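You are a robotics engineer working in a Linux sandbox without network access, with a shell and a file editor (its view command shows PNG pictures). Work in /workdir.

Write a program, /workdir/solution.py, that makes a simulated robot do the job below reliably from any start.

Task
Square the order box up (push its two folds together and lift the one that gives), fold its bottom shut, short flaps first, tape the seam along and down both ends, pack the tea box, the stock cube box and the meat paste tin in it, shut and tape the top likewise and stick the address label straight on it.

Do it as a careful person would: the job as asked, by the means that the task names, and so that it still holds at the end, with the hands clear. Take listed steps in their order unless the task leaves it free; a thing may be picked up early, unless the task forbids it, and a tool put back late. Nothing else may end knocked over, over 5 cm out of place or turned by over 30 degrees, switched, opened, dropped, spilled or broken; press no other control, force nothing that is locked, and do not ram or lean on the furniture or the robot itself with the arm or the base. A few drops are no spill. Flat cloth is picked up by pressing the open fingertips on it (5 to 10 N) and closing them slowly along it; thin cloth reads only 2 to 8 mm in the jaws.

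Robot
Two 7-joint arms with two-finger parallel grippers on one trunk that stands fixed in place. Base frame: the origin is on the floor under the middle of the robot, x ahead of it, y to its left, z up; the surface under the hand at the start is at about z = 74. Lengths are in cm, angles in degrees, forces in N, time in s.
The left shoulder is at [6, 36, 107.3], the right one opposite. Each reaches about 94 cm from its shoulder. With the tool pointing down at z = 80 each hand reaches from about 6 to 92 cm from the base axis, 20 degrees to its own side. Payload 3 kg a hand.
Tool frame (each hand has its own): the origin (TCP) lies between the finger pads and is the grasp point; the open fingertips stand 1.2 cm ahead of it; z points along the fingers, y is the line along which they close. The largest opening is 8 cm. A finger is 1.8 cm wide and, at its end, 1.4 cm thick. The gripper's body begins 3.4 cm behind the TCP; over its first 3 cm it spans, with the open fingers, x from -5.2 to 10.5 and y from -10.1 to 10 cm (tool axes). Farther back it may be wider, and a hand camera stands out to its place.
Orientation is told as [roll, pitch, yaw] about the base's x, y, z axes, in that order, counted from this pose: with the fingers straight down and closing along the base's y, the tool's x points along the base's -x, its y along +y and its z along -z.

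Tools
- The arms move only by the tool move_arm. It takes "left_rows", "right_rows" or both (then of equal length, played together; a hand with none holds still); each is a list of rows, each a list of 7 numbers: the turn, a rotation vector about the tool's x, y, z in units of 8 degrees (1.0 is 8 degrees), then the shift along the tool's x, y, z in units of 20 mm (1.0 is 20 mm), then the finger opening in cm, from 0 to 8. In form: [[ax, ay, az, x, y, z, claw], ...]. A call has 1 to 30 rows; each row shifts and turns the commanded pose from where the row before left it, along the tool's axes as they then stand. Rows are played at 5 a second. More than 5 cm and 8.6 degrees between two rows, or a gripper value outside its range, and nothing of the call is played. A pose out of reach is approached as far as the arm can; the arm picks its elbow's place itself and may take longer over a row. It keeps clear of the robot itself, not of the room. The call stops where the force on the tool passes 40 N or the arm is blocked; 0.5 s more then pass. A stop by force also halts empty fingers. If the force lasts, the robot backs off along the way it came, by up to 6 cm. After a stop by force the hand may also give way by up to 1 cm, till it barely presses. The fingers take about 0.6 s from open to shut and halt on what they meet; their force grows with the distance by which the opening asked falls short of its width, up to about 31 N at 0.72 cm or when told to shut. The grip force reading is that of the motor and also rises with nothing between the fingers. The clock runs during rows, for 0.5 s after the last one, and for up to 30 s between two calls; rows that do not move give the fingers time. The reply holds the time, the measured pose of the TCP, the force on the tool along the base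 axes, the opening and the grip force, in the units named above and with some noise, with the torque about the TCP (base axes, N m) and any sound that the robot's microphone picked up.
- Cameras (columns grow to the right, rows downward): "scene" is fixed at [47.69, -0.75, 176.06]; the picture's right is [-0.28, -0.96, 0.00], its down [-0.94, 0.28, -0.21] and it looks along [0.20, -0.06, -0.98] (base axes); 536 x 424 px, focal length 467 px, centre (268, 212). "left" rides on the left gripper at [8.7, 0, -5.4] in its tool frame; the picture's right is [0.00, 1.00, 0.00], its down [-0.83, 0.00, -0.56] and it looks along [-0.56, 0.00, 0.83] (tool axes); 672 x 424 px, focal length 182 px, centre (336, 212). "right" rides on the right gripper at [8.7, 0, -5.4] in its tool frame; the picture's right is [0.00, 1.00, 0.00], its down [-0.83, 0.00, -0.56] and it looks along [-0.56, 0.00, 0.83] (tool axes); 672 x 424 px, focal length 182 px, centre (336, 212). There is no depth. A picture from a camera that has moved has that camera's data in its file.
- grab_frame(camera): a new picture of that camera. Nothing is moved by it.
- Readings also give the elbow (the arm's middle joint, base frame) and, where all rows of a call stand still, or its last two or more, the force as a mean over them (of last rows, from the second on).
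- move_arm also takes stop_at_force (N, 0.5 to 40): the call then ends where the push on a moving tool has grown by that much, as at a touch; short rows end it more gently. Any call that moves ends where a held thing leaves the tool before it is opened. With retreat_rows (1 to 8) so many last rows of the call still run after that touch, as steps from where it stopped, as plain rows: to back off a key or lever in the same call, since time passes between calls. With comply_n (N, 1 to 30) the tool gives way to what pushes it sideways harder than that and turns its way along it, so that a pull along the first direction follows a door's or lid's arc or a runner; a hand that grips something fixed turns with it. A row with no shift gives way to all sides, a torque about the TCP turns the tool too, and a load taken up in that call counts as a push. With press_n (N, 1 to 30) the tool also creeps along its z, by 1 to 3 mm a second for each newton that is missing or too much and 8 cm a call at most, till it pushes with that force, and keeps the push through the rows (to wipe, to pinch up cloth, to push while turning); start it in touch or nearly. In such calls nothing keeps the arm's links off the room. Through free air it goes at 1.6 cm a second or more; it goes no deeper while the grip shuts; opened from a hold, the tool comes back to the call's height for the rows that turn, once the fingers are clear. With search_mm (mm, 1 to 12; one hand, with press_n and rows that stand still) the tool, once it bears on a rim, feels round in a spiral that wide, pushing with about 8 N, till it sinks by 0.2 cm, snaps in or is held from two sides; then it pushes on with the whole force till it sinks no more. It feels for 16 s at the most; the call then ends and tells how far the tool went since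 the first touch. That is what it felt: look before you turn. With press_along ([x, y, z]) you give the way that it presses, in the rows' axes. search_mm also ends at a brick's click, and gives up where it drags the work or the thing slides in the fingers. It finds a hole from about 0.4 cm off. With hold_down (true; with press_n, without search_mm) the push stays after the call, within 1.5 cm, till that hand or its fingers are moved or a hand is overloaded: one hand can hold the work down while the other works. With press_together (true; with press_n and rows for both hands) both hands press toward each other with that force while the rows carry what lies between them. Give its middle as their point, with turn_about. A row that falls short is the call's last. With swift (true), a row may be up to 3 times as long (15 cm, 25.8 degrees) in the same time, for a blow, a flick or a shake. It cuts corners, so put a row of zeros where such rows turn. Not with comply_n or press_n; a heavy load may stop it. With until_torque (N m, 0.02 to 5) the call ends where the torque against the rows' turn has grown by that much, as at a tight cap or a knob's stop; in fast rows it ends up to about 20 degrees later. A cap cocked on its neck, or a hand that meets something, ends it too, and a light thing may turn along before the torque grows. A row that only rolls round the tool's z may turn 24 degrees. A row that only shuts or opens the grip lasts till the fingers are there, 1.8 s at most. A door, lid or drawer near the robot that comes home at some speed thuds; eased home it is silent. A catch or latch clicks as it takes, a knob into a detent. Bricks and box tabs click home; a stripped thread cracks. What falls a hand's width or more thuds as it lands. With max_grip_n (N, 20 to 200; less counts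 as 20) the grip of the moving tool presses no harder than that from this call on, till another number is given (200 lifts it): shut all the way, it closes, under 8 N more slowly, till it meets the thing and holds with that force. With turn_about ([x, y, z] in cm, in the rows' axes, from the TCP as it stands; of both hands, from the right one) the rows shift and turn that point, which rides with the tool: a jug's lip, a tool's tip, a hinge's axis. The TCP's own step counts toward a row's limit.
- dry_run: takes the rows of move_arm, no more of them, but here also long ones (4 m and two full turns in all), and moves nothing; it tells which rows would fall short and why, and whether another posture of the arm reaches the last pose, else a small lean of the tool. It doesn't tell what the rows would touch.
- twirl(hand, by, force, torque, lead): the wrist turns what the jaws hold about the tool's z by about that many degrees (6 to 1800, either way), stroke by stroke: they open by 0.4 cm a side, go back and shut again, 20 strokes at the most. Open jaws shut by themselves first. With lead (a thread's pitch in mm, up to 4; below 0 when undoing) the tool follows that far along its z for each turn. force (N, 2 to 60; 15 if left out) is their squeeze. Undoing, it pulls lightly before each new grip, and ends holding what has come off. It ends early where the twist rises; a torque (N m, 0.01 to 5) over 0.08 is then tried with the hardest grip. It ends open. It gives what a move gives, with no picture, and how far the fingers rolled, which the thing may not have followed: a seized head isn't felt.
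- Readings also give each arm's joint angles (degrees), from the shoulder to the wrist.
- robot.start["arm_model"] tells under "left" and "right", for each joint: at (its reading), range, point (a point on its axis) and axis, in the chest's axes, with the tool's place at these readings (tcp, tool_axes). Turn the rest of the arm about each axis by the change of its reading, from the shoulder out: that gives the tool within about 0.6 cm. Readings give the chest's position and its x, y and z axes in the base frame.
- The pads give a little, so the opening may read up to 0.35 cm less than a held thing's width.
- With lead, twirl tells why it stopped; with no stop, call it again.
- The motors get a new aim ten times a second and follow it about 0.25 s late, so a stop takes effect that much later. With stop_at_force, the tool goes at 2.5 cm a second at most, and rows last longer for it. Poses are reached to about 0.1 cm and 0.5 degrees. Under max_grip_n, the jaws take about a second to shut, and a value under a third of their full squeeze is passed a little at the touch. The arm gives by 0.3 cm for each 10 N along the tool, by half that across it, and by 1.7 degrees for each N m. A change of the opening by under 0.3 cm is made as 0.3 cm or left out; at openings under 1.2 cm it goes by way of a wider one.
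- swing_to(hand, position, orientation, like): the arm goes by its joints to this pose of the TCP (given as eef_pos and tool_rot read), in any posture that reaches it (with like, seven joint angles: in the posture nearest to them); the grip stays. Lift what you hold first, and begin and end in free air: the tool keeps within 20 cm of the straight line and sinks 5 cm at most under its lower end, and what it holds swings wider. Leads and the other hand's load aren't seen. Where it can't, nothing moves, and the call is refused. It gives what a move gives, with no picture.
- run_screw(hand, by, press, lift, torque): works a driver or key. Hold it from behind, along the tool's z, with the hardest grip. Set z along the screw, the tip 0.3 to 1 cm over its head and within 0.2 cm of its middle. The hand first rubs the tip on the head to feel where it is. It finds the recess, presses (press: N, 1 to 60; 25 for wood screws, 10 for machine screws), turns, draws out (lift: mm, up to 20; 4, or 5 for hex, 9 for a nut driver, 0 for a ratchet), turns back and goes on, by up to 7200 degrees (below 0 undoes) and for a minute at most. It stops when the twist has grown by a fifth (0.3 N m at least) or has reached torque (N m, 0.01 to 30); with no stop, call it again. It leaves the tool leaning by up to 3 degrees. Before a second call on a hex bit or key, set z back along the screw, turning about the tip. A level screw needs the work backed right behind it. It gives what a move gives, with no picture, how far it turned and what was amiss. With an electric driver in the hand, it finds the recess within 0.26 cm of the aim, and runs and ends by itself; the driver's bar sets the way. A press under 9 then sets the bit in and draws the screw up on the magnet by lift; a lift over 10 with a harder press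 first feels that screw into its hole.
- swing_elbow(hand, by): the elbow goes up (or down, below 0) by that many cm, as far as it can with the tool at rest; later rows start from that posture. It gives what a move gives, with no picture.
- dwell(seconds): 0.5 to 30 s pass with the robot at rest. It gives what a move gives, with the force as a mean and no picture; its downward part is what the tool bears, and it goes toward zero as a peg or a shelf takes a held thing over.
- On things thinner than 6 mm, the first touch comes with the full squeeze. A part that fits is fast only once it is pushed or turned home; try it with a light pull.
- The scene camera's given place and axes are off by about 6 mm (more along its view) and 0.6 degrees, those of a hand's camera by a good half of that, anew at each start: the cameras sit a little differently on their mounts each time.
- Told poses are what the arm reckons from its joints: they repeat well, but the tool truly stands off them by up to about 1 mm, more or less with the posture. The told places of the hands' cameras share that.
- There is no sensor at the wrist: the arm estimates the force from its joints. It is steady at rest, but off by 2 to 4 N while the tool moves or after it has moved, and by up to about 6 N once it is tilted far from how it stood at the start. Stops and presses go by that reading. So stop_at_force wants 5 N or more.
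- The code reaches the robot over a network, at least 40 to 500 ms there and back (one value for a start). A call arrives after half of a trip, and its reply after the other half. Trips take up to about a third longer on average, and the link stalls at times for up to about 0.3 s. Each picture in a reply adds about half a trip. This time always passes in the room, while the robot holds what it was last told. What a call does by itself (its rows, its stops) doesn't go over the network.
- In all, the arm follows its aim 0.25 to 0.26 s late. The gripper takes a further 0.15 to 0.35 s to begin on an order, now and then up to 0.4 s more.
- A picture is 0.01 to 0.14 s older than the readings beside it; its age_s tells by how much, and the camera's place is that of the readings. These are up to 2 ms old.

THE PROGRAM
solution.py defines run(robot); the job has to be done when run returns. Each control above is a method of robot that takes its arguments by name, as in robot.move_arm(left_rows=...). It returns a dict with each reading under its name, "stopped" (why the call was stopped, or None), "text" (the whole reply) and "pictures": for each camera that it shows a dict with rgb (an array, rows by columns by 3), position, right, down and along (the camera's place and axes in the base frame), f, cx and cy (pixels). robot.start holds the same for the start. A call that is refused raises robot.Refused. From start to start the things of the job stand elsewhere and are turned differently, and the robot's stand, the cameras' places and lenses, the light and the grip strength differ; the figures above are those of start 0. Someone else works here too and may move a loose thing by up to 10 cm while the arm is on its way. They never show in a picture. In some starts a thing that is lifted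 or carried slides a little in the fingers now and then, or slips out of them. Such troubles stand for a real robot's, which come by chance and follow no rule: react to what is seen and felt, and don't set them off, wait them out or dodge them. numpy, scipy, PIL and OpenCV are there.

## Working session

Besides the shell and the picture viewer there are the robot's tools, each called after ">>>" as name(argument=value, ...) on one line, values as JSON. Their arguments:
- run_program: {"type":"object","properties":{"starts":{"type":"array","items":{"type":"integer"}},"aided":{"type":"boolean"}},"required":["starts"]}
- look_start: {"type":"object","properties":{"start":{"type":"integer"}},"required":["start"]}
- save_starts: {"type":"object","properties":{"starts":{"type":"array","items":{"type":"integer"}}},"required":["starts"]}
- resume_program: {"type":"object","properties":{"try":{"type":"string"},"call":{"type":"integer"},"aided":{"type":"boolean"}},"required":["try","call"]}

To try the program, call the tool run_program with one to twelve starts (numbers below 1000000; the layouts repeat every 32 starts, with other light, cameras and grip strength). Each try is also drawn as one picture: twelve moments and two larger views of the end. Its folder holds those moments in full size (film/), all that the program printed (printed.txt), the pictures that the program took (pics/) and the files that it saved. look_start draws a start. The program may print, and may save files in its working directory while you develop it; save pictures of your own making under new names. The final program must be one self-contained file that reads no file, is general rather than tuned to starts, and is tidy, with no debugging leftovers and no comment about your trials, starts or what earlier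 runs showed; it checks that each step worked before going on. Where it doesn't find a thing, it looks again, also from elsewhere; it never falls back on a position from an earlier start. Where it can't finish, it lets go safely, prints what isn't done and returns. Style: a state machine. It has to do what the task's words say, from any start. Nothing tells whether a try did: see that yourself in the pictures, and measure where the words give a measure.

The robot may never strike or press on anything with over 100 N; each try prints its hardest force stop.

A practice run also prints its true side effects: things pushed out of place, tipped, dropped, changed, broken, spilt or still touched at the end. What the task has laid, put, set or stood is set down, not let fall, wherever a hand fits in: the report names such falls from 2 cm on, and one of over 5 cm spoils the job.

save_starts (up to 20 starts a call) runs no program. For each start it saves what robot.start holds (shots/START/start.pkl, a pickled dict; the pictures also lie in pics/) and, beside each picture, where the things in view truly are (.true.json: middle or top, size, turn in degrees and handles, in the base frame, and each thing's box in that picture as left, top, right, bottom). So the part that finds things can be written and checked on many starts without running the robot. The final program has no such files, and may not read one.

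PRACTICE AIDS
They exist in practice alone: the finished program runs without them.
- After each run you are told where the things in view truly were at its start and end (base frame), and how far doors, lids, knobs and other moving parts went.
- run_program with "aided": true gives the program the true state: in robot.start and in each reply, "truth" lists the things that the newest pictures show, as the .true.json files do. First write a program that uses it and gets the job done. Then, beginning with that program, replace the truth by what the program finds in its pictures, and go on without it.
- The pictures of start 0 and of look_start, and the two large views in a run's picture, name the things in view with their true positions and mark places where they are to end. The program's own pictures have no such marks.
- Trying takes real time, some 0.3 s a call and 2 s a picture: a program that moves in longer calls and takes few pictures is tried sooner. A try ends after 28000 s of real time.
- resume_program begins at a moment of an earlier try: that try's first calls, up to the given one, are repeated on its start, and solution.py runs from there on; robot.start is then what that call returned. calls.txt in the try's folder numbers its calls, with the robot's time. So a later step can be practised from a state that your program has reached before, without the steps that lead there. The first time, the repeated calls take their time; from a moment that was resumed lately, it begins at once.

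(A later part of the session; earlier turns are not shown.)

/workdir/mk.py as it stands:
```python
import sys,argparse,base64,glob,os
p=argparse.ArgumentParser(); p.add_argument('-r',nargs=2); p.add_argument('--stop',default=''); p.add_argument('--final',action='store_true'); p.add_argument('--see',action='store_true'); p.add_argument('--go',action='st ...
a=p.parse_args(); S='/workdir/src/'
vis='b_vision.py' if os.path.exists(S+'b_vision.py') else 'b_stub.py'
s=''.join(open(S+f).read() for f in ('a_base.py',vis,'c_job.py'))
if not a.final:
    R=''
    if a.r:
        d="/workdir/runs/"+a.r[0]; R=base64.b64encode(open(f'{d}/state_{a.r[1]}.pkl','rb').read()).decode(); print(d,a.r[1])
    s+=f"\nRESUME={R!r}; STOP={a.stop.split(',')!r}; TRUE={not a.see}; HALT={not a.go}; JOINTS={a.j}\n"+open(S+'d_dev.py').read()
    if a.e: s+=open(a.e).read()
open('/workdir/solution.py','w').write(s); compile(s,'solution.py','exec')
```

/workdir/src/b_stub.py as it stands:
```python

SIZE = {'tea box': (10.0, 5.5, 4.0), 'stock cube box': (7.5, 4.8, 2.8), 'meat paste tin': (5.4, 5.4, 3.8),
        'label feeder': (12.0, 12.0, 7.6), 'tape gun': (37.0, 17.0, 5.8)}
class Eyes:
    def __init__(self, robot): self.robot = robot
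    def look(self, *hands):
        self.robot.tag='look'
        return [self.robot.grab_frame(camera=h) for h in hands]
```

```bash
cd /workdir/src; cat d_dev.py; cd ..; python mk.py --go --see; echo built
```

```text
# ================= development harness =================
import pickle, json, base64, traceback, sys
def astuple(s): return (s.x,s.y,s.yaw)+((1,) if s.fallen else ())
LOG=open('log.txt','w')
def log(*a): print(*a,file=LOG,flush=True)
def r1(v,n=1): return str(np.round(np.asarray(v,float),n).tolist()).replace(', ',',')
class Spy:
    def __init__(s,r,n=0):
        s.r=r; s.start=r.start; s.Refused=r.Refused; s.n=n; s.truth={}; s.npic=0; s.last=None; s.shots=[]; s.note(r.start); s.clock=r.start.get('clock',0); s.tag=''; s.held=s.start['left_wrist_force'][2]>10
    def note(s,o):
        for x in o.get('truth') or []: s.truth[x['name']]=x
    def __getattr__(s,k):
        f=getattr(s.r,k)
        def g(**kw):
            s.n+=1; o=f(**kw); s.note(o)
            if 'left_eef_pos' in o: s.last={a:b for a,b in o.items() if a.endswith(('eef_pos','tool_rot','width'))}
            s.clock=o.get('clock',s.clock)
            if k=='move_arm':
                t=f"{s.n} t{s.clock:.0f}"
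                for h in SIDE:
                    if h+'_rows' in kw: t+=f" {h[0]}{r1(np.array(o[h+'_eef_pos'])-[0,0,74])} F{np.round(o[h+'_wrist_force']).astype(int).tolist()} w{o[h+'_width']:.2f}{' g%.0f'%o[h+'_grasp_force'] if o[h+'_grasp_force']>8 else ''}{r1(o[h+'_tool_rot']) if JOINTS else ''}".replace(', ',',')+(f" q{np.round(o[h+'_joint angles']).astype(int).tolist()}".replace(', ',',') if JOINTS or o['stopped'] and 'changed by' not in o['stopped'] else '')
                if 'left_rows' not in kw and s.held: t+=f" L{np.round(o['left_wrist_force']).astype(int).tolist()}".replace(', ',',')
                if 'left_rows' in kw: s.held=o['left_wrist_force'][2]>10
                ex=[l for l in o['text'].split('\n') if not l.startswith(('left','right','chest','clock','stop'))]
                st=o['stopped'] or ''
                log(t,'TOUCH' if 'changed by as much' in st else st[:200],' | '.join(ex)[:200])
            elif k=='grab_frame':
                p=o['pictures'][kw['camera']]; s.npic+=1
                s.shots.append(dict(n=s.n,cam=kw['camera'],tag=s.tag,truth=o.get('truth'),known=dict(s.truth),last=s.last,**{a:np.array(p[a]) for a in ('position','right','down','along','f','cx','cy')}))
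                pickle.dump(s.shots,open('shots.pkl','wb'))
            elif k in('swing_to','swing_elbow'): log(s.n,'swing',kw['hand'],np.round(o[kw['hand']+'_joint angles']).astype(int).tolist())
            elif k=='dry_run': log(s.n,'dry',o['text'][:150])
            return o
        return g
    def state(s):
        o=''
        for n,t in sorted(s.truth.items()):
            if 'now' in t and abs(t['now'])>1.5 and n not in('order box back wall','order box right wall'): o+=''.join(w[0] for w in n.split()[2:])+f"{t['now']:.0f} "
        t=s.truth.get('order box')
        return o+str(t and (t['centre'],t['yaw'],t['tilt']))
def true_box(T,shape,near):
    t=T['order box']; c=np.array(t['centre'])
    if shape=='flat':
        a=t['yaw']+90; return Spot(*(c-8.5*heading(a+90))[:2],a)
    if shape=='lying':
        a=t['yaw']+90; return Spot(*(c-8.85*cosd(T['order box left wall']['now'])*heading(a+90))[:2],a)
    l,r,k=[np.array(T[f'order box {n} wall']['centre']) for n in ('left','right','back')]
    a=near.yaw+wrap(bearing(l-r)-near.yaw,180)
    return Spot(*((l+r)/2)[:2],a)
def true_thing(T,name):
    if name=='tape gun':
        t=T['red tape gun']; return Spot(*(np.array(t['handles'][0])+6.1*heading(t['yaw']))[:2],t['yaw'])
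    if name=='label':
        t=T['address label']; return Spot(*t['centre'][:2],t['yaw']+90)
    t=T[name]; return Spot(*t['centre'][:2],t['yaw'])
# truth checks
SPY=None; SUP=[]
def _err(v,t,per=360):
    d=v.centre-t.centre; return r1([d@t.along,d@t.across,wrap(v.yaw-t.yaw,per)])
_locate=locate
def locate(*a,**k):
    o=_locate(*a,**k); SUP.append(r1(o[1],2)); return o
def _sup():
    o=''.join(SUP); SUP.clear(); return o
def _tag(views,t):
    for s in SPY.shots[-len(views):]: s['tag']=s['tag'] or t
    pickle.dump(SPY.shots,open('shots.pkl','wb'))
_see_box,_see_thing,_see_label,_see_tape=see_box,see_thing,see_label,see_tape
THINGS=[]
def see_box(views,shapes,yaw,deck):
    if THINGS: log('   things',' '.join(THINGS)); THINGS.clear()
    o=_see_box(views,shapes,yaw,deck); _tag(views,f'box:{shapes[0]}:{int(deck<15)}'); e=''
    try: e='err'+_err(o[1],true_box(SPY.truth,o[0],o[1]),180)+' '+SPY.state()
    except Exception: pass
    log(f'   BOX p{SPY.npic-len(views)}',shapes[0],'->',o and (o[0]+r1(astuple(o[1]))),_sup(),e); return o
def see_thing(views,name,height=0.0,near=None,sure=0.68,anyhow=False):
    o=_see_thing(views,name,height,near,sure,anyhow); e=''
    try: e='err'+_err(o,true_thing(SPY.truth,name),1 if 'tin' in name else 180)
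    except Exception: pass
    if near and sure==0.68 and sys._getframe(1).f_code.co_name=='see': THINGS.append(f"{name.split()[0]}{_sup()}{e if o else '-'}"+(f' MOVED {o.distance(near):.1f}' if o and o.distance(near)>1.5 else '')); return o
    _tag(views,'thing:'+name)
    t=SPY.truth.get({'tape gun':'red tape gun'}.get(name,name))
    log(f'   THING p{SPY.npic-len(views)}',name,o and r1(astuple(o)),_sup(),e,t and (t['centre'],t['yaw'],t['tilt'])); return o
def see_label(views,near,height):
    o=_see_label(views,near,height); e=''; _tag(views,'label')
    try: e='err'+_err(o,true_thing(SPY.truth,'label'),180)
    except Exception: pass
    t=SPY.truth.get('address label')
    log(f'   LABEL p{SPY.npic-len(views)}',o and r1(astuple(o)),_sup(),e,t and (t['centre'],t['yaw'],t['tilt'])); return o
def see_tape(views,box,deck):
    o=_see_tape(views,box,deck); _tag(views,'tape'); log(f'   TAPE p{SPY.npic-len(views)}',o); return o or TRUE
_see_gun_slip=see_gun_slip
def see_gun_slip(views,pose):
    o=_see_gun_slip(views,pose); _tag(views,'slip'); t=SPY.truth.get('red tape gun'); e=''
    if t:
        c,h=[(np.array(q)-pose[0])@pose[1] for q in (t['centre'],t['handles'][0])]; d=unit((h-c)*(1,0,1)); e=f"true {r1(h*(1,0,1)-6.1*d)} {np.degrees(np.arctan2(-d[2],d[0])):.1f}"
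    log(f'   SLIP p{SPY.npic-1}',o and (r1(o[0]),round(np.degrees(np.arctan2(o[1][0,2],o[1][0,0])),1)),_sup(),e); return o
def in_hand(job,hand,name,tag):
    spy=job.arms.robot
    if not spy.truth or not TRUE: return
    job.cameras.look(hand); _tag([0],'held:'+tag); t=spy.truth.get(name); p,R=job.arms.pose(hand)
    if t: log(f'   HELD p{spy.npic-1}',tag,r1((np.array(t['centre'])-p)@R),[r1((np.array(h)-p)@R) for h in t.get('handles',[])],t['yaw'],t['tilt'])
_move=Arms.move
def move(s,path,*a,**k):
    ok=_move(s,path,*a,**k)
    if not ok and not s.reading['stopped']:
        for h in path[-1]:
            miss=np.linalg.norm(s.pose(h)[0]-path[-1][h][0])
            if miss>1:
                t=s.robot.r.dry_run(**{h+'_rows':s.rows(h,[path[-1][h]])})['text']; s.robot.n+=1
                log(f'   SHORT {h} by {miss:.1f} q',np.round(s.reading[h+'_joint angles']).astype(int).tolist(),'elbow',r1(s.reading[h+'_elbow'],0),t[:300].replace('\n',' | '))
    return ok
Arms.move=move
class DevJob(Job):
    def step(s,state):
        spy=s.arms.robot
        d={k:v for k,v in s.__dict__.items() if k not in('arms','cameras')}
        e=dict(errors=s.cameras.errors)
        blob=plain(dict(state=state,job=d,eyes=e,claw=s.arms.claw,aim=s.arms.aim,reading={k:v for k,v in s.arms.reading.items() if k not in('pictures','truth','arm_model')},truth=spy.truth,n=spy.n))
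        pickle.dump(blob,open(f'state_{spy.n}.pkl','wb'))
        log(f'== {state} call {spy.n} t{spy.clock:.0f}')
        if state in STOP and s.started: raise SystemExit
        s.started=True
        try: return super().step(state)
        except Setback as e:
            log('SETBACK',e)
            if HALT: print('SETBACK',state,e); raise SystemExit
            raise
    def hold_edge(s):
        in_hand(s,'right','red tape gun','gun mid'); super().hold_edge()
    def run_tape(s):
        super().run_tape(); in_hand(s,'right','red tape gun','gun done')
    def stow(s,name,entry,goal):
        in_hand(s,STOWAGE[name].hand,name,name); super().stow(name,entry,goal)
    def calibrate(s):
        o=super().calibrate(); pickle.dump(s.cameras.errors,open('errors.pkl','wb')); log('   CAL',s.table_edge,[r1(e,2) for e in s.cameras.errors.values()]); return o
def plain(x):
    if isinstance(x,Spot): return ('Spot',x.x,x.y,x.yaw,x.fallen)
    if isinstance(x,dict): return {k:plain(v) for k,v in x.items()}
    return x
def unplain(x):
    if isinstance(x,tuple) and len(x) in(4,5) and isinstance(x[0],str) and x[0]=='Spot': return Spot(*x[1:])
    if isinstance(x,dict): return {k:unplain(v) for k,v in x.items()}
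    return x
def run(robot):
    B=unplain(pickle.loads(base64.b64decode(RESUME))) if RESUME else None
    if B: B["job"]["bumps"]=Counter(B["job"].get("bumps",{}))
    if B: B["job"]["strips"]=Counter(B["job"].get("strips",{}))
    if B and B["job"].get("blank"): B["job"].setdefault("table_edge",B["job"]["blank"].x-19)
    if B: B["job"].setdefault("handled",{'tape gun'} if B["job"]["gun_home"] else set())
    spy=Spy(robot,B['n'] if B else 0)
    if B: spy.start=B['reading']; spy.truth={**B['truth'],**spy.truth}
    job=DevJob(spy)
    globals()['SPY']=spy
    if B:
        job.__dict__.update(B['job']); job.cameras.__dict__.update(B['eyes']); job.arms.claw=B['claw']; job.arms.aim=B['aim']
    job.started=False
    try:
        if 'experiment' in globals(): experiment(job,spy)
        else: job.run(*([B['state']] if B else []))
    except SystemExit: pass
    except Exception: print(traceback.format_exc()[-900:])
    log('END',spy.state())
built
```

>>> run_program(starts=[51,41,37,61,40,55,62,48,63,45,33,42], aided=true)

```text
start 51: the program ran to its end; ended at 946 s after 457 calls; force stops 0; side effects: none; picture: runs/088_start51/film.png
truly, at the start (base frame, cm): order box middle [73.5, -0.5, 74.2], turned -90.0 degrees; tea box middle [65.8, 32.0, 76.0], turned -16.0 degrees; order box inside top [69.0, -0.5, 82.8], turned -90.0 degrees; stock cube box middle [78.8, -35.5, 75.4], turned 12.0 degrees; meat paste tin middle [66.6, -35.4, 75.9], turned -43.0 degrees; address label middle [79.5, 28.0, 81.5], turned -90.0 degrees; order box back bottom flap middle [64.1, -17.5, 75.2], turned to 0.0 degrees (shut 90.0, open 0.0); order box back wall middle [73.5, -17.5, 75.2], turned to 178.0 degrees (shut 90.0, open 0.0); order box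 front bottom flap middle [64.1, -0.5, 74.2], turned to 0.0 degrees (shut 90.0, open 0.0); order box back top flap middle [82.9, -17.5, 75.2], turned to 0.0 degrees (shut 90.0, open 0.0); order box left bottom flap middle [64.5, 3.0, 74.9], turned to 0.0 degrees (shut 90.0, open 0.0); order box left wall middle [73.5, 3.0, 74.9], turned to 2.0 degrees (shut 90.0, open 0.0); label feeder middle [82.1, 28.0, 77.7], turned -90.0 degrees; order box front top flap middle [82.9, -0.5, 74.2], turned to 0.0 degrees (shut 90.0, open 0.0); red tape gun middle [76.9, -50.1, 76.9], turned 10.0 degrees; order box left top flap middle [82.5, 3.0, 74.9], turned to 0.0 degrees (shut 90.0, open 0.0)
truly, at the end (base frame, cm): order box middle [61.8, -16.4, 79.2], turned 168.0 degrees; address label middle [64.9, -3.8, 84.5], turned -103.0 degrees; order box front top flap middle [62.7, -12.2, 84.3], turned to 90.2 degrees (shut 90.0, open 0.0); order box right top flap middle [55.6, -6.1, 83.9], turned to 90.1 degrees (shut 90.0, open 0.0); order box back top flap middle [63.9, -3.6, 84.3], turned to 90.2 degrees (shut 90.0, open 0.0); order box right wall middle [51.4, -5.3, 79.2], turned to 87.8 degrees (shut 90.0, open 0.0); order box back wall middle [64.8, 0.6, 79.2], turned to 92.2 degrees (shut 90.0, open 0.0); order box left top flap middle [71.0, -9.7, 83.5], turned to 96.0 degrees (shut 90.0, open 0.0)
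truly, parts that move: order box back bottom flap turns from 90 (shut) to 0 (open) degrees: 0 at the start, -0.5 to 90.4 on the way, 90 at the end; order box back wall turns from 90 (shut) to 0 (open) degrees: 178 at the start, 47.6 to 178 on the way, 92.2 at the end; order box front bottom flap turns from 90 (shut) to 0 (open) degrees: 0 at the start, -0.6 to 90.4 on the way, 90 at the end; order box back top flap turns from 90 (shut) to 0 (open) degrees: 0 at the start, -0.1 to 90.3 on the way, 90.2 at the end; order box left bottom flap turns from 90 (shut) to 0 (open) degrees: 0 at the start, 0 to 160 on the way, 89.7 at the end; order box left wall turns from 90 (shut) to 0 (open) degrees: 2 at the start, 2 to 132.4 on the way, 87.8 at the end; order box front top flap turns from 90 (shut) to 0 (open) degrees: 0 at the start, -0.5 to 90.4 on the way, 90.2 at the end; order box left top flap turns from 90 (shut) to 0 (open) degrees: 0 at the start, 0 to 163.9 on the way, 96 at the end
The order is packed, taped and labelled.

start 41: the program ran to its end; ended at 823 s after 461 calls; force stops 0; side effects: none; picture: runs/088_start41/film.png
truly, at the start (base frame, cm): order box middle [68.8, 6.1, 74.2], turned -87.0 degrees; tea box middle [64.5, 25.8, 76.0], turned 159.0 degrees; order box inside top [64.4, 5.9, 82.8], turned -87.0 degrees; stock cube box middle [80.6, -26.5, 75.4], turned 6.0 degrees; meat paste tin middle [61.0, -27.3, 75.9], turned -90.0 degrees; address label middle [81.2, 32.4, 81.5], turned -59.0 degrees; order box back bottom flap middle [60.2, -11.3, 75.2], turned to 0.0 degrees (shut 90.0, open 0.0); order box back wall middle [69.6, -10.8, 75.2], turned to 178.0 degrees (shut 90.0, open 0.0); order box front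 bottom flap middle [59.4, 5.7, 74.2], turned to 0.0 degrees (shut 90.0, open 0.0); order box left wall middle [68.7, 9.6, 74.9], turned to 2.0 degrees (shut 90.0, open 0.0); order box left bottom flap middle [59.7, 9.2, 74.9], turned to 0.0 degrees (shut 90.0, open 0.0); label feeder middle [83.4, 33.7, 77.7], turned -59.0 degrees; order box left top flap middle [77.6, 10.0, 74.9], turned to 0.0 degrees (shut 90.0, open 0.0); order box back top flap middle [78.9, -10.4, 75.2], turned to 0.0 degrees (shut 90.0, open 0.0); order box front top flap middle [78.2, 6.5, 74.2], turned to 0.0 degrees (shut 90.0, open 0.0); red tape gun middle [70.9, -40.2, 76.9], turned -4.0 degrees
truly, at the end (base frame, cm): order box middle [60.1, -16.9, 79.2], turned 168.0 degrees; address label middle [63.5, -4.2, 84.5], turned -102.0 degrees; order box front top flap middle [61.0, -12.7, 84.3], turned to 90.1 degrees (shut 90.0, open 0.0); order box right top flap middle [54.1, -6.6, 83.9], turned to 90.0 degrees (shut 90.0, open 0.0); order box back top flap middle [62.6, -4.1, 84.3], turned to 90.2 degrees (shut 90.0, open 0.0); order box right wall middle [49.9, -5.7, 79.2], turned to 88.7 degrees (shut 90.0, open 0.0); order box back wall middle [63.5, 0.2, 79.2], turned to 91.3 degrees (shut 90.0, open 0.0)
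truly, parts that move: order box back bottom flap turns from 90 (shut) to 0 (open) degrees: 0 at the start, -1.5 to 90.4 on the way, 90 at the end; order box back wall turns from 90 (shut) to 0 (open) degrees: 178 at the start, 48.2 to 178 on the way, 91.3 at the end; order box front bottom flap turns from 90 (shut) to 0 (open) degrees: 0 at the start, -1.5 to 90.3 on the way, 90 at the end; order box left wall turns from 90 (shut) to 0 (open) degrees: 2 at the start, 2 to 131.8 on the way, 88.7 at the end; order box left bottom flap turns from 90 (shut) to 0 (open) degrees: 0 at the start, 0 to 154.9 on the way, 89.7 at the end; order box left top flap turns from 90 (shut) to 0 (open) degrees: 0 at the start, 0 to 172 on the way, 98.9 at the end; order box back top flap turns from 90 (shut) to 0 (open) degrees: 0 at the start, 0 to 90.3 on the way, 90.2 at the end; order box front top flap turns from 90 (shut) to 0 (open) degrees: 0 at the start, -1.3 to 90.3 on the way, 90.1 at the end
The order is packed, taped and labelled.

start 37: the program ran to its end; ended at 923 s after 452 calls; force stops 0; side effects: none; picture: runs/088_start37/film.png
truly, at the start (base frame, cm): order box middle [70.2, 3.6, 74.2], turned -81.0 degrees; tea box middle [76.8, 41.4, 76.0], turned 133.0 degrees; order box inside top [65.8, 2.9, 82.8], turned -81.0 degrees; stock cube box middle [82.5, -30.4, 75.4], turned 27.0 degrees; meat paste tin middle [66.6, -32.1, 75.9], turned -68.0 degrees; address label middle [71.6, 24.7, 81.5], turned -78.0 degrees; order box back bottom flap middle [63.6, -14.7, 75.2], turned to 0.0 degrees (shut 90.0, open 0.0); order box right bottom flap middle [64.6, -18.1, 74.5], turned to -0.0 degrees (shut 90.0, open 0.0); label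 feeder middle [74.1, 25.2, 77.7], turned -78.0 degrees; order box back wall middle [72.9, -13.2, 75.2], turned to 178.0 degrees (shut 90.0, open 0.0); order box right wall middle [73.4, -16.7, 74.5], turned to 2.0 degrees (shut 90.0, open 0.0); order box front bottom flap middle [60.9, 2.1, 74.2], turned to 0.0 degrees (shut 90.0, open 0.0); order box left bottom flap middle [60.8, 5.6, 74.9], turned to 0.0 degrees (shut 90.0, open 0.0); order box left wall middle [69.6, 7.0, 74.9], turned to 2.0 degrees (shut 90.0, open 0.0); order box left top flap middle [78.5, 8.5, 74.9], turned to 0.0 degrees (shut 90.0, open 0.0); order box right top flap middle [82.3, -15.3, 74.5], turned to -0.0 degrees (shut 90.0, open 0.0)
truly, at the end (base frame, cm): order box middle [60.5, -16.3, 79.2], turned 168.0 degrees; address label middle [63.5, -3.5, 84.5], turned -102.0 degrees; order box front top flap middle [61.4, -12.0, 84.3], turned to 90.2 degrees (shut 90.0, open 0.0); order box right top flap middle [54.3, -6.0, 83.7], turned to 92.3 degrees (shut 90.0, open 0.0); order box back top flap middle [62.6, -3.4, 84.3], turned to 90.3 degrees (shut 90.0, open 0.0); order box right wall middle [50.1, -5.2, 79.2], turned to 87.8 degrees (shut 90.0, open 0.0); order box back wall middle [63.5, 0.9, 79.2], turned to 92.2 degrees (shut 90.0, open 0.0); order box left top flap middle [69.7, -9.5, 83.5], turned to 95.9 degrees (shut 90.0, open 0.0); label feeder middle [74.1, 25.2, 77.7], turned -78.0 degrees
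truly, parts that move: order box back bottom flap turns from 90 (shut) to 0 (open) degrees: 0 at the start, 0 to 90.4 on the way, 90 at the end; order box right bottom flap turns from 90 (shut) to 0 (open) degrees: -0 at the start, -0 to 162.4 on the way, 89.7 at the end; order box back wall turns from 90 (shut) to 0 (open) degrees: 178 at the start, 47.7 to 178 on the way, 92.2 at the end; order box right wall turns from 90 (shut) to 0 (open) degrees: 2 at the start, 2 to 132.3 on the way, 87.8 at the end; order box front bottom flap turns from 90 (shut) to 0 (open) degrees: 0 at the start, 0 to 90.4 on the way, 90 at the end; order box left bottom flap turns from 90 (shut) to 0 (open) degrees: 0 at the start, 0 to 159.6 on the way, 89.7 at the end; order box left wall turns from 90 (shut) to 0 (open) degrees: 2 at the start, 2 to 132.3 on the way, 87.8 at the end; order box left top flap turns from 90 (shut) to 0 (open) degrees: 0 at the start, 0 to 164.4 on the way, 95.9 at the end
The order is packed, taped and labelled.

start 61: the program ran to its end; ended at 815 s after 464 calls; force stops 0; side effects: none; picture: runs/088_start61/film.png
truly, at the start (base frame, cm): order box middle [71.6, -2.2, 74.2], turned -90.0 degrees; tea box middle [58.2, 22.6, 76.0], turned 95.0 degrees; order box inside top [67.2, -2.1, 82.8], turned -90.0 degrees; stock cube box middle [73.7, -35.8, 75.4], turned -1.0 degrees; meat paste tin middle [65.4, -34.1, 75.9], turned 1.0 degrees; address label middle [68.3, 19.9, 81.5], turned -73.0 degrees; order box back bottom flap middle [62.1, -19.1, 75.2], turned to 0.0 degrees (shut 90.0, open 0.0); label feeder middle [70.8, 20.6, 77.7], turned -73.0 degrees; order box back wall middle [71.5, -19.1, 75.2], turned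 to 178.0 degrees (shut 90.0, open 0.0); order box left bottom flap middle [62.6, 1.4, 74.9], turned to 0.0 degrees (shut 90.0, open 0.0); order box front bottom flap middle [62.2, -2.1, 74.2], turned to 0.0 degrees (shut 90.0, open 0.0); order box back top flap middle [80.9, -19.2, 75.2], turned to 0.0 degrees (shut 90.0, open 0.0); order box left wall middle [71.6, 1.4, 74.9], turned to 2.0 degrees (shut 90.0, open 0.0); red tape gun middle [77.9, -53.4, 76.9], turned 9.0 degrees
truly, at the end (base frame, cm): order box middle [60.9, -19.2, 79.2], turned 168.0 degrees; address label middle [64.0, -6.4, 84.5], turned -104.0 degrees; order box front top flap middle [61.8, -15.0, 84.3], turned to 90.2 degrees (shut 90.0, open 0.0); order box right top flap middle [54.8, -8.9, 83.9], turned to 90.0 degrees (shut 90.0, open 0.0); order box back top flap middle [63.0, -6.4, 84.3], turned to 90.2 degrees (shut 90.0, open 0.0); order box right wall middle [50.5, -8.1, 79.2], turned to 87.8 degrees (shut 90.0, open 0.0); order box back wall middle [63.9, -2.1, 79.2], turned to 92.2 degrees (shut 90.0, open 0.0); order box left top flap middle [70.1, -12.5, 83.6], turned to 94.4 degrees (shut 90.0, open 0.0); label feeder middle [70.8, 20.6, 77.7], turned -73.0 degrees
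truly, parts that move: order box back bottom flap turns from 90 (shut) to 0 (open) degrees: 0 at the start, 0 to 90.4 on the way, 90 at the end; order box back wall turns from 90 (shut) to 0 (open) degrees: 178 at the start, 48.1 to 178 on the way, 92.2 at the end; order box left bottom flap turns from 90 (shut) to 0 (open) degrees: 0 at the start, 0 to 162.1 on the way, 89.7 at the end; order box front bottom flap turns from 90 (shut) to 0 (open) degrees: 0 at the start, 0 to 90.4 on the way, 90 at the end; order box back top flap turns from 90 (shut) to 0 (open) degrees: 0 at the start, -0.2 to 90.3 on the way, 90.2 at the end; order box left wall turns from 90 (shut) to 0 (open) degrees: 2 at the start, 2 to 131.9 on the way, 87.8 at the end; order box right bottom flap turns from 90 (shut) to 0 (open) degrees: -0 at the start, -0 to 160.5 on the way, 89.9 at the end; order box left top flap turns from 90 (shut) to 0 (open) degrees: 0 at the start, 0 to 163.9 on the way, 94.4 at the end
pack: the jaws missed the meat paste tin
The order is packed, taped and labelled.

start 40: the program ran to its end; ended at 968 s after 495 calls; force stops 0; side effects: none; picture: runs/088_start40/film.png
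truly, at the start (base frame, cm): order box middle [73.5, -10.5, 74.2], turned -90.0 degrees; tea box middle [64.7, 9.7, 76.0], turned -168.0 degrees; order box inside top [69.0, -10.5, 82.8], turned -90.0 degrees; stock cube box middle [82.0, -43.8, 75.4], turned 167.0 degrees; meat paste tin middle [65.0, -44.1, 75.9], turned 93.0 degrees; address label middle [79.5, 18.0, 81.5], turned -90.0 degrees; label feeder middle [82.1, 18.0, 77.7], turned -90.0 degrees; order box back bottom flap middle [64.1, -27.5, 75.2], turned to 0.0 degrees (shut 90.0, open 0.0); order box left bottom flap middle [64.5, -7.0, 74.9], turned to 0.0 degrees (shut 90.0, open 0.0); order box back wall middle [73.5, -27.5, 75.2], turned to 178.0 degrees (shut 90.0, open 0.0); order box left wall middle [73.5, -7.0, 74.9], turned to 2.0 degrees (shut 90.0, open 0.0); order box front bottom flap middle [64.1, -10.5, 74.2], turned to 0.0 degrees (shut 90.0, open 0.0); order box left top flap middle [82.5, -7.0, 74.9], turned to 0.0 degrees (shut 90.0, open 0.0); red tape gun middle [76.9, -60.1, 76.9], turned 10.0 degrees
truly, at the end (base frame, cm): order box middle [60.9, -17.3, 79.2], turned 168.0 degrees; address label middle [63.9, -4.7, 84.5], turned -102.0 degrees; order box front top flap middle [61.8, -13.0, 84.3], turned to 90.2 degrees (shut 90.0, open 0.0); order box right top flap middle [54.7, -6.9, 83.6], turned to 93.8 degrees (shut 90.0, open 0.0); order box back top flap middle [63.0, -4.4, 84.3], turned to 90.3 degrees (shut 90.0, open 0.0); order box right wall middle [50.5, -6.2, 79.2], turned to 87.8 degrees (shut 90.0, open 0.0); order box back wall middle [63.9, -0.2, 79.2], turned to 92.2 degrees (shut 90.0, open 0.0); order box left top flap middle [70.1, -10.5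, 83.7], turned to 92.7 degrees (shut 90.0, open 0.0)
truly, parts that move: order box back bottom flap turns from 90 (shut) to 0 (open) degrees: 0 at the start, 0 to 90.4 on the way, 90 at the end; order box left bottom flap turns from 90 (shut) to 0 (open) degrees: 0 at the start, 0 to 161.6 on the way, 89.7 at the end; order box back wall turns from 90 (shut) to 0 (open) degrees: 178 at the start, 47.5 to 178 on the way, 92.2 at the end; order box left wall turns from 90 (shut) to 0 (open) degrees: 2 at the start, 2 to 132.5 on the way, 87.8 at the end; order box front bottom flap turns from 90 (shut) to 0 (open) degrees: 0 at the start, -0.1 to 90.4 on the way, 90 at the end; order box left top flap turns from 90 (shut) to 0 (open) degrees: 0 at the start, 0 to 159.4 on the way, 92.7 at the end; order box back top flap turns from 90 (shut) to 0 (open) degrees: 0 at the start, -0.4 to 90.4 on the way, 90.3 at the end; order box right bottom flap turns from 90 (shut) to 0 (open) degrees: -0 at the start, -0 to 161 on the way, 89.9 at the end
The order is packed, taped and labelled.

start 55: the program ran to its end; ended at 950 s after 535 calls; force stops 0; side effects: none; picture: runs/088_start55/film.png
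truly, at the start (base frame, cm): order box middle [66.3, -11.2, 74.2], turned -83.0 degrees; tea box middle [52.8, 8.9, 76.0], turned -30.0 degrees; order box inside top [61.9, -11.7, 82.8], turned -83.0 degrees; stock cube box middle [72.9, -45.7, 75.4], turned -82.0 degrees; meat paste tin middle [58.6, -48.6, 75.9], turned 9.0 degrees; address label middle [73.1, 10.4, 81.5], turned -57.0 degrees; order box back bottom flap middle [59.0, -29.2, 75.2], turned to 0.0 degrees (shut 90.0, open 0.0); order box right bottom flap middle [59.9, -32.6, 74.5], turned to -0.0 degrees (shut 90.0, open 0.0); label feeder middle [75.3, 11.8, 77.7], turned -57.0 degrees; order box left bottom flap middle [56.9, -8.8, 74.9], turned to 0.0 degrees (shut 90.0, open 0.0); order box left wall middle [65.9, -7.7, 74.9], turned to 2.0 degrees (shut 90.0, open 0.0); order box front bottom flap middle [57.0, -12.3, 74.2], turned to 0.0 degrees (shut 90.0, open 0.0); order box back wall middle [68.4, -28.0, 75.2], turned to 178.0 degrees (shut 90.0, open 0.0); order box left top flap middle [74.8, -6.6, 74.9], turned to 0.0 degrees (shut 90.0, open 0.0); order box front top flap middle [75.6, -10.0, 74.2], turned to 0.0 degrees (shut 90.0, open 0.0); order box back top flap middle [77.7, -26.9, 75.2], turned to 0.0 degrees (shut 90.0, open 0.0)
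truly, at the end (base frame, cm): order box middle [63.4, -27.0, 79.2], turned 167.0 degrees; address label middle [66.4, -14.2, 84.5], turned -103.0 degrees; order box right top flap middle [57.3, -16.6, 83.8], turned to 91.9 degrees (shut 90.0, open 0.0); order box front top flap middle [64.3, -22.8, 84.3], turned to 90.2 degrees (shut 90.0, open 0.0); order box back top flap middle [65.6, -14.1, 84.3], turned to 90.3 degrees (shut 90.0, open 0.0); order box right wall middle [53.1, -15.8, 79.2], turned to 87.8 degrees (shut 90.0, open 0.0); order box back wall middle [66.5, -9.9, 79.2], turned to 92.2 degrees (shut 90.0, open 0.0); order box left top flap middle [72.6, -20.3, 83.6], turned to 93.6 degrees (shut 90.0, open 0.0); label feeder middle [75.3, 11.8, 77.7], turned -57.0 degrees
truly, parts that move: order box back bottom flap turns from 90 (shut) to 0 (open) degrees: 0 at the start, -1.5 to 90.3 on the way, 90 at the end; order box right bottom flap turns from 90 (shut) to 0 (open) degrees: -0 at the start, -0 to 166.7 on the way, 89.9 at the end; order box left bottom flap turns from 90 (shut) to 0 (open) degrees: 0 at the start, 0 to 152.9 on the way, 89.7 at the end; order box left wall turns from 90 (shut) to 0 (open) degrees: 2 at the start, 2 to 132.2 on the way, 87.8 at the end; order box front bottom flap turns from 90 (shut) to 0 (open) degrees: 0 at the start, -1.5 to 90.3 on the way, 90 at the end; order box back wall turns from 90 (shut) to 0 (open) degrees: 178 at the start, 47.8 to 178 on the way, 92.2 at the end; order box left top flap turns from 90 (shut) to 0 (open) degrees: 0 at the start, 0 to 162.1 on the way, 93.6 at the end; order box front top flap turns from 90 (shut) to 0 (open) degrees: 0 at the start, -0.8 to 90.4 on the way,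 90.2 at the end
fold_short_flaps: the short flaps jammed
tape: the long flaps could not be held down
tape: the long flaps could not be held down
The order is packed, taped and labelled.

start 62: the program ran to its end; ended at 992 s after 470 calls; force stops 0; side effects: none; picture: runs/088_start62/film.png
truly, at the start (base frame, cm): tea box middle [55.6, 32.8, 76.0], turned 21.0 degrees; order box inside top [58.2, 0.3, 82.8], turned -104.0 degrees; stock cube box middle [71.8, -34.0, 75.4], turned 7.0 degrees; meat paste tin middle [51.4, -36.0, 75.9], turned -71.0 degrees; address label middle [78.8, 19.9, 81.5], turned -76.0 degrees; order box back bottom flap middle [49.3, -15.0, 75.2], turned to 0.0 degrees (shut 90.0, open 0.0); order box back wall middle [58.4, -17.2, 75.2], turned to 178.0 degrees (shut 90.0, open 0.0); order box left bottom flap middle [54.6, 4.8, 74.9], turned to 0.0 degrees (shut 90.0, open 0.0); order box back top flap middle [67.5, -19.5, 75.2], turned to 0.0 degrees (shut 90.0, open 0.0); order box front bottom flap middle [53.4, 1.5, 74.2], turned to 0.0 degrees (shut 90.0, open 0.0); order box left wall middle [63.3, 2.7, 74.9], turned to 2.0 degrees (shut 90.0, open 0.0); red tape gun middle [62.4, -50.6, 76.9], turned 11.0 degrees; label feeder middle [81.3, 20.6, 77.7], turned -76.0 degrees; order box left top flap middle [72.1, 0.5, 74.9], turned to 0.0 degrees (shut 90.0, open 0.0); order box front top flap middle [71.6, -3.0, 74.2], turned to 0.0 degrees (shut 90.0, open 0.0)
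truly, at the end (base frame, cm): order box middle [61.4, -16.8, 79.2], turned 168.0 degrees; address label middle [64.5, -4.0, 84.5], turned -103.0 degrees; order box right top flap middle [55.3, -6.6, 83.9], turned to 90.0 degrees (shut 90.0, open 0.0); order box front top flap middle [62.3, -12.6, 84.3], turned to 90.1 degrees (shut 90.0, open 0.0); order box back top flap middle [63.7, -3.9, 84.3], turned to 90.2 degrees (shut 90.0, open 0.0); order box right wall middle [51.1, -5.7, 79.2], turned to 88.7 degrees (shut 90.0, open 0.0); order box back wall middle [64.6, 0.3, 79.2], turned to 91.3 degrees (shut 90.0, open 0.0); order box left top flap middle [70.7, -10.0, 83.3], turned to 98.5 degrees (shut 90.0, open 0.0); red tape gun middle [62.5, -50.3, 76.9], turned 11.0 degrees
truly, parts that move: order box back bottom flap turns from 90 (shut) to 0 (open) degrees: 0 at the start, 0 to 90.4 on the way, 90 at the end; order box back wall turns from 90 (shut) to 0 (open) degrees: 178 at the start, 47.7 to 178 on the way, 91.3 at the end; order box left bottom flap turns from 90 (shut) to 0 (open) degrees: 0 at the start, 0 to 157.5 on the way, 89.7 at the end; order box back top flap turns from 90 (shut) to 0 (open) degrees: 0 at the start, -0.5 to 90.3 on the way, 90.2 at the end; order box front bottom flap turns from 90 (shut) to 0 (open) degrees: 0 at the start, -0.1 to 90.3 on the way, 90 at the end; order box left wall turns from 90 (shut) to 0 (open) degrees: 2 at the start, 2 to 132.3 on the way, 88.7 at the end; order box left top flap turns from 90 (shut) to 0 (open) degrees: 0 at the start, 0 to 169.3 on the way, 98.5 at the end; order box front top flap turns from 90 (shut) to 0 (open) degrees: 0 at the start, -1.2 to 90.3 on the way, 90.1 at the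 end
pack: the meat paste tin slipped from the jaws
pack: stopped in row 6 (left hand): the held thing left the tool; the commanded pose is now the measured one
The order is packed, taped and labelled.

start 48: the program ran to its end; ended at 855 s after 471 calls; force stops 0; side effects: none; picture: runs/088_start48/film.png
truly, at the start (base frame, cm): order box middle [70.5, -13.4, 74.2], turned -75.0 degrees; tea box middle [56.9, 13.1, 76.0], turned 18.0 degrees; order box inside top [66.2, -14.5, 82.8], turned -75.0 degrees; stock cube box middle [50.0, -26.9, 75.4], turned -180.0 degrees; meat paste tin middle [51.2, -36.1, 75.9], turned -24.0 degrees; address label middle [79.9, 16.4, 81.5], turned -90.0 degrees; label feeder middle [82.5, 16.4, 77.7], turned -90.0 degrees; order box left wall middle [69.6, -10.0, 74.9], turned to 2.0 degrees (shut 90.0, open 0.0); order box left bottom flap middle [60.9, -12.3, 74.9], turned to 0.0 degrees (shut 90.0, open 0.0); order box left top flap middle [78.3, -7.7, 74.9], turned to 0.0 degrees (shut 90.0, open 0.0); order box front bottom flap middle [61.5, -15.8, 74.2], turned to 0.0 degrees (shut 90.0, open 0.0); order box front top flap middle [79.6, -11.0, 74.2], turned to 0.0 degrees (shut 90.0, open 0.0); order box back bottom flap middle [65.8, -32.2, 75.2], turned to 0.0 degrees (shut 90.0, open 0.0); order box right bottom flap middle [67.0, -35.5, 74.5], turned to -0.0 degrees (shut 90.0, open 0.0)
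truly, at the end (base frame, cm): order box middle [59.8, -16.8, 79.2], turned 169.0 degrees; address label middle [62.7, -3.9, 84.5], turned -102.0 degrees; order box front top flap middle [60.6, -12.5, 84.3], turned to 90.2 degrees (shut 90.0, open 0.0); order box right top flap middle [53.5, -6.5, 83.9], turned to 90.0 degrees (shut 90.0, open 0.0); order box back top flap middle [61.7, -3.9, 84.3], turned to 90.2 degrees (shut 90.0, open 0.0); order box back wall middle [62.5, 0.4, 79.2], turned to 92.2 degrees (shut 90.0, open 0.0); order box right wall middle [49.2, -5.9, 79.2], turned to 87.8 degrees (shut 90.0, open 0.0); order box left top flap middle [68.9, -9.9, 83.6], turned to 93.7 degrees (shut 90.0, open 0.0)
truly, parts that move: order box left wall turns from 90 (shut) to 0 (open) degrees: 2 at the start, 2 to 132 on the way, 87.8 at the end; order box left bottom flap turns from 90 (shut) to 0 (open) degrees: 0 at the start, 0 to 156.1 on the way, 89.7 at the end; order box left top flap turns from 90 (shut) to 0 (open) degrees: 0 at the start, -0.4 to 163 on the way, 93.7 at the end; order box front bottom flap turns from 90 (shut) to 0 (open) degrees: 0 at the start, -0.3 to 90.4 on the way, 90 at the end; order box front top flap turns from 90 (shut) to 0 (open) degrees: 0 at the start, -1 to 90.4 on the way, 90.2 at the end; order box back bottom flap turns from 90 (shut) to 0 (open) degrees: 0 at the start, 0 to 90.4 on the way, 90 at the end; order box right bottom flap turns from 90 (shut) to 0 (open) degrees: -0 at the start, -0 to 163.5 on the way, 89.7 at the end; order box back wall turns from 90 (shut) to 0 (open) degrees: 178 at the start, 48 to 178 on the way, 92.2 at the end
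The order is packed, taped and labelled.

start 63: the program ran to its end; ended at 1063 s after 601 calls; force stops 0; side effects: none; picture: runs/088_start63/film.png
truly, at the start (base frame, cm): tea box middle [51.9, 36.7, 76.0], turned 32.0 degrees; order box inside top [58.7, 10.4, 82.8], turned -84.0 degrees; stock cube box middle [56.5, -31.5, 75.4], turned 10.0 degrees; meat paste tin middle [76.1, -28.7, 75.9], turned 79.0 degrees; address label middle [69.5, 33.0, 81.5], turned -90.0 degrees; order box right bottom flap middle [56.2, -10.4, 74.5], turned to -0.0 degrees (shut 90.0, open 0.0); order box back bottom flap middle [55.5, -6.9, 75.2], turned to 0.0 degrees (shut 90.0, open 0.0); order box right wall middle [65.1, -9.6, 74.5], turned to 2.0 degrees (shut 90.0, open 0.0); order box back wall middle [64.8, -6.0, 75.2], turned to 178.0 degrees (shut 90.0, open 0.0); order box right top flap middle [74.1, -8.7, 74.5], turned to -0.0 degrees (shut 90.0, open 0.0); order box back top flap middle [74.1, -5.1, 75.2], turned to 0.0 degrees (shut 90.0, open 0.0); label feeder middle [72.1, 33.0, 77.7], turned -90.0 degrees; order box left bottom flap middle [53.9, 13.5, 74.9], turned to 0.0 degrees (shut 90.0, open 0.0); order box left wall middle [62.8, 14.4, 74.9], turned to 2.0 degrees (shut 90.0, open 0.0); red tape gun middle [66.9, -45.1, 76.9], turned 10.0 degrees; order box front bottom flap middle [53.8, 10.0, 74.2], turned to 0.0 degrees (shut 90.0, open 0.0)
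truly, at the end (base frame, cm): order box middle [60.4, -17.3, 79.2], turned 165.0 degrees; address label middle [65.0, -4.9, 84.5], turned -105.0 degrees; order box right top flap middle [54.8, -6.8, 83.9], turned to 90.0 degrees (shut 90.0, open 0.0); order box front top flap middle [61.5, -13.1, 84.3], turned to 90.1 degrees (shut 90.0, open 0.0); order box back top flap middle [63.3, -4.6, 84.3], turned to 90.2 degrees (shut 90.0, open 0.0); order box right wall middle [50.6, -5.8, 79.2], turned to 88.8 degrees (shut 90.0, open 0.0); order box back wall middle [64.4, -0.4, 79.2], turned to 91.2 degrees (shut 90.0, open 0.0); order box left top flap middle [70.0, -10.9, 83.3], turned to 98.8 degrees (shut 90.0, open 0.0); red tape gun middle [66.9, -45.2, 76.9], turned 10.0 degrees
truly, parts that move: order box right bottom flap turns from 90 (shut) to 0 (open) degrees: -0 at the start, -0 to 165.4 on the way, 89.7 at the end; order box back bottom flap turns from 90 (shut) to 0 (open) degrees: 0 at the start, -1.5 to 90.3 on the way, 90 at the end; order box right wall turns from 90 (shut) to 0 (open) degrees: 2 at the start, 2 to 132.4 on the way, 88.8 at the end; order box back wall turns from 90 (shut) to 0 (open) degrees: 178 at the start, 47.6 to 178 on the way, 91.2 at the end; order box right top flap turns from 90 (shut) to 0 (open) degrees: -0 at the start, -0 to 137.4 on the way, 90 at the end; order box back top flap turns from 90 (shut) to 0 (open) degrees: 0 at the start, -0.5 to 90.3 on the way, 90.2 at the end; order box left bottom flap turns from 90 (shut) to 0 (open) degrees: 0 at the start, 0 to 154.2 on the way, 89.7 at the end; order box left wall turns from 90 (shut) to 0 (open) degrees: 2 at the start, 2 to 132.4 on the way, 88.8 at the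 end
inspect_tape: the seam needed another strip of tape
pack: the jaws missed the meat paste tin
pack: the meat paste tin slipped from the jaws
inspect_tape: the seam needed another strip of tape
The order is packed, taped and labelled.

start 45: the program ran to its end; ended at 849 s after 480 calls; force stops 0; side effects: none; picture: runs/088_start45/film.png
truly, at the start (base frame, cm): tea box middle [55.4, 42.9, 76.0], turned -164.0 degrees; order box inside top [64.0, 9.5, 82.8], turned -90.0 degrees; stock cube box middle [80.5, -24.0, 75.4], turned -77.0 degrees; meat paste tin middle [59.5, -27.5, 75.9], turned -90.0 degrees; address label middle [74.5, 38.0, 81.5], turned -90.0 degrees; order box right bottom flap middle [59.5, -11.0, 74.5], turned to -0.0 degrees (shut 90.0, open 0.0); order box back bottom flap middle [59.1, -7.5, 75.2], turned to 0.0 degrees (shut 90.0, open 0.0); order box back wall middle [68.5, -7.5, 75.2], turned to 178.0 degrees (shut 90.0, open 0.0); order box left bottom flap middle [59.5, 13.0, 74.9], turned to 0.0 degrees (shut 90.0, open 0.0); order box front bottom flap middle [59.1, 9.5, 74.2], turned to 0.0 degrees (shut 90.0, open 0.0); order box back top flap middle [77.9, -7.5, 75.2], turned to 0.0 degrees (shut 90.0, open 0.0); label feeder middle [77.1, 38.0, 77.7], turned -90.0 degrees; order box left wall middle [68.5, 13.0, 74.9], turned to 2.0 degrees (shut 90.0, open 0.0); red tape gun middle [71.9, -40.1, 76.9], turned 10.0 degrees; order box left top flap middle [77.5, 13.0, 74.9], turned to 0.0 degrees (shut 90.0, open 0.0); order box front top flap middle [77.9, 9.5, 74.2], turned to 0.0 degrees (shut 90.0, open 0.0)
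truly, at the end (base frame, cm): order box middle [60.9, -16.5, 79.2], turned 169.0 degrees; address label middle [64.5, -3.9, 84.5], turned -103.0 degrees; order box right top flap middle [54.7, -6.2, 83.9], turned to 90.2 degrees (shut 90.0, open 0.0); order box front top flap middle [61.8, -12.2, 84.3], turned to 90.2 degrees (shut 90.0, open 0.0); order box back top flap middle [62.9, -3.6, 84.3], turned to 90.3 degrees (shut 90.0, open 0.0); order box right wall middle [50.4, -5.5, 79.2], turned to 87.7 degrees (shut 90.0, open 0.0); order box back wall middle [63.7, 0.7, 79.2], turned to 92.3 degrees (shut 90.0, open 0.0)
truly, parts that move: order box right bottom flap turns from 90 (shut) to 0 (open) degrees: -0 at the start, -0 to 162.6 on the way, 89.7 at the end; order box back bottom flap turns from 90 (shut) to 0 (open) degrees: 0 at the start, 0 to 90.4 on the way, 90 at the end; order box back wall turns from 90 (shut) to 0 (open) degrees: 178 at the start, 47.5 to 178 on the way, 92.3 at the end; order box left bottom flap turns from 90 (shut) to 0 (open) degrees: 0 at the start, 0 to 158.1 on the way, 89.7 at the end; order box front bottom flap turns from 90 (shut) to 0 (open) degrees: 0 at the start, 0 to 90.4 on the way, 90 at the end; order box back top flap turns from 90 (shut) to 0 (open) degrees: 0 at the start, -0.1 to 90.3 on the way, 90.3 at the end; order box left wall turns from 90 (shut) to 0 (open) degrees: 2 at the start, 2 to 132.5 on the way, 87.7 at the end; order box left top flap turns from 90 (shut) to 0 (open) degrees: 0 at the start, 0 to 167.1 on the way, 95.8 at the end
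tape: the tape gun slipped from the jaws
tape: an arm did not reach its place
The order is packed, taped and labelled.

start 33: the program ran to its end; ended at 914 s after 531 calls; force stops 0; side effects: none; picture: runs/088_start33/film.png
truly, at the start (base frame, cm): tea box middle [72.0, 21.3, 76.0], turned -172.0 degrees; order box inside top [68.9, 3.9, 82.8], turned -93.0 degrees; stock cube box middle [82.9, -30.7, 75.4], turned -84.0 degrees; meat paste tin middle [61.4, -29.2, 75.9], turned -83.0 degrees; address label middle [67.2, 33.9, 81.5], turned -52.0 degrees; label feeder middle [69.2, 35.5, 77.7], turned -52.0 degrees; order box back bottom flap middle [63.0, -12.7, 75.2], turned to 0.0 degrees (shut 90.0, open 0.0); order box left bottom flap middle [64.6, 7.7, 74.9], turned to 0.0 degrees (shut 90.0, open 0.0); order box front bottom flap middle [64.0, 4.2, 74.2], turned to 0.0 degrees (shut 90.0, open 0.0); order box back wall middle [72.4, -13.3, 75.2], turned to 178.0 degrees (shut 90.0, open 0.0); order box left wall middle [73.6, 7.2, 74.9], turned to 2.0 degrees (shut 90.0, open 0.0); order box back top flap middle [81.8, -13.8, 75.2], turned to 0.0 degrees (shut 90.0, open 0.0)
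truly, at the end (base frame, cm): order box middle [61.7, -15.9, 79.2], turned 170.0 degrees; address label middle [64.3, -3.2, 84.5], turned -100.0 degrees; order box right top flap middle [55.1, -5.8, 83.9], turned to 90.1 degrees (shut 90.0, open 0.0); order box front top flap middle [62.4, -11.7, 84.3], turned to 90.1 degrees (shut 90.0, open 0.0); order box back top flap middle [63.2, -2.9, 84.3], turned to 90.2 degrees (shut 90.0, open 0.0); order box back wall middle [63.9, 1.3, 79.2], turned to 92.3 degrees (shut 90.0, open 0.0); order box right wall middle [50.8, -5.2, 79.2], turned to 87.7 degrees (shut 90.0, open 0.0); order box left top flap middle [70.5, -8.8, 83.7], turned to 92.8 degrees (shut 90.0, open 0.0)
truly, parts that move: order box back bottom flap turns from 90 (shut) to 0 (open) degrees: 0 at the start, -1.5 to 90.3 on the way, 90 at the end; order box left bottom flap turns from 90 (shut) to 0 (open) degrees: 0 at the start, 0 to 167.4 on the way, 89.7 at the end; order box front bottom flap turns from 90 (shut) to 0 (open) degrees: 0 at the start, -1.5 to 90.4 on the way, 90 at the end; order box back wall turns from 90 (shut) to 0 (open) degrees: 178 at the start, 47.6 to 178 on the way, 92.3 at the end; order box left wall turns from 90 (shut) to 0 (open) degrees: 2 at the start, 2 to 132.4 on the way, 87.7 at the end; order box back top flap turns from 90 (shut) to 0 (open) degrees: 0 at the start, -0.4 to 90.3 on the way, 90.2 at the end; order box right bottom flap turns from 90 (shut) to 0 (open) degrees: -0 at the start, -0 to 153.3 on the way, 89.9 at the end; order box left top flap turns from 90 (shut) to 0 (open) degrees: 0 at the start, -2.1 to 162.2 on the way, 92.8 at the end
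pack: stopped in row 9 (right hand): the held thing left the tool; the commanded pose is now the measured one
tape: the tape did not take on the far end
tape: the box had to be slid back to its place
The order is packed, taped and labelled.

start 42: the program ran to its end; ended at 898 s after 478 calls; force stops 0; side effects: none; picture: runs/088_start42/film.png
truly, at the start (base frame, cm): order box middle [63.5, -0.5, 74.2], turned -90.0 degrees; tea box middle [60.4, 22.0, 76.0], turned -100.0 degrees; order box inside top [59.0, -0.5, 82.8], turned -90.0 degrees; stock cube box middle [66.0, -36.5, 75.4], turned -4.0 degrees; meat paste tin middle [55.1, -35.9, 75.9], turned -54.0 degrees; address label middle [69.5, 28.0, 81.5], turned -90.0 degrees; order box back bottom flap middle [54.1, -17.5, 75.2], turned to 0.0 degrees (shut 90.0, open 0.0); order box back wall middle [63.5, -17.5, 75.2], turned to 178.0 degrees (shut 90.0, open 0.0); red tape gun middle [66.9, -50.1, 76.9], turned 10.0 degrees; order box back top flap middle [72.9, -17.5, 75.2], turned to 0.0 degrees (shut 90.0, open 0.0); order box left bottom flap middle [54.5, 3.0, 74.9], turned to 0.0 degrees (shut 90.0, open 0.0); label feeder middle [72.1, 28.0, 77.7], turned -90.0 degrees; order box left wall middle [63.5, 3.0, 74.9], turned to 2.0 degrees (shut 90.0, open 0.0); order box front bottom flap middle [54.1, -0.5, 74.2], turned to 0.0 degrees (shut 90.0, open 0.0); order box left top flap middle [72.5, 3.0, 74.9], turned to 0.0 degrees (shut 90.0, open 0.0); order box front top flap middle [72.9, -0.5, 74.2], turned to 0.0 degrees (shut 90.0, open 0.0)
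truly, at the end (base frame, cm): order box middle [60.2, -16.1, 79.2], turned 168.0 degrees; address label middle [63.4, -3.2, 84.5], turned -103.0 degrees; order box front top flap middle [61.0, -11.9, 84.3], turned to 90.1 degrees (shut 90.0, open 0.0); order box right top flap middle [54.0, -5.9, 83.9], turned to 90.0 degrees (shut 90.0, open 0.0); order box back top flap middle [62.4, -3.3, 84.3], turned to 90.2 degrees (shut 90.0, open 0.0); order box right wall middle [49.8, -5.1, 79.2], turned to 88.6 degrees (shut 90.0, open 0.0); order box back wall middle [63.3, 0.9, 79.2], turned to 91.4 degrees (shut 90.0, open 0.0); label feeder middle [72.1, 28.0, 77.7], turned -90.0 degrees
truly, parts that move: order box back bottom flap turns from 90 (shut) to 0 (open) degrees: 0 at the start, 0 to 90.4 on the way, 90 at the end; order box back wall turns from 90 (shut) to 0 (open) degrees: 178 at the start, 48.1 to 178 on the way, 91.4 at the end; order box back top flap turns from 90 (shut) to 0 (open) degrees: 0 at the start, 0 to 90.3 on the way, 90.2 at the end; order box left bottom flap turns from 90 (shut) to 0 (open) degrees: 0 at the start, 0 to 160.4 on the way, 89.7 at the end; order box left wall turns from 90 (shut) to 0 (open) degrees: 2 at the start, 2 to 131.9 on the way, 88.6 at the end; order box front bottom flap turns from 90 (shut) to 0 (open) degrees: 0 at the start, 0 to 90.4 on the way, 90 at the end; order box left top flap turns from 90 (shut) to 0 (open) degrees: 0 at the start, 0 to 172 on the way, 99.5 at the end; order box front top flap turns from 90 (shut) to 0 (open) degrees: 0 at the start, -1.2 to 90.3 on the way, 90.1 at the end
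inspect_tape: it found no way there; nothing moved
The order is packed, taped and labelled.
```

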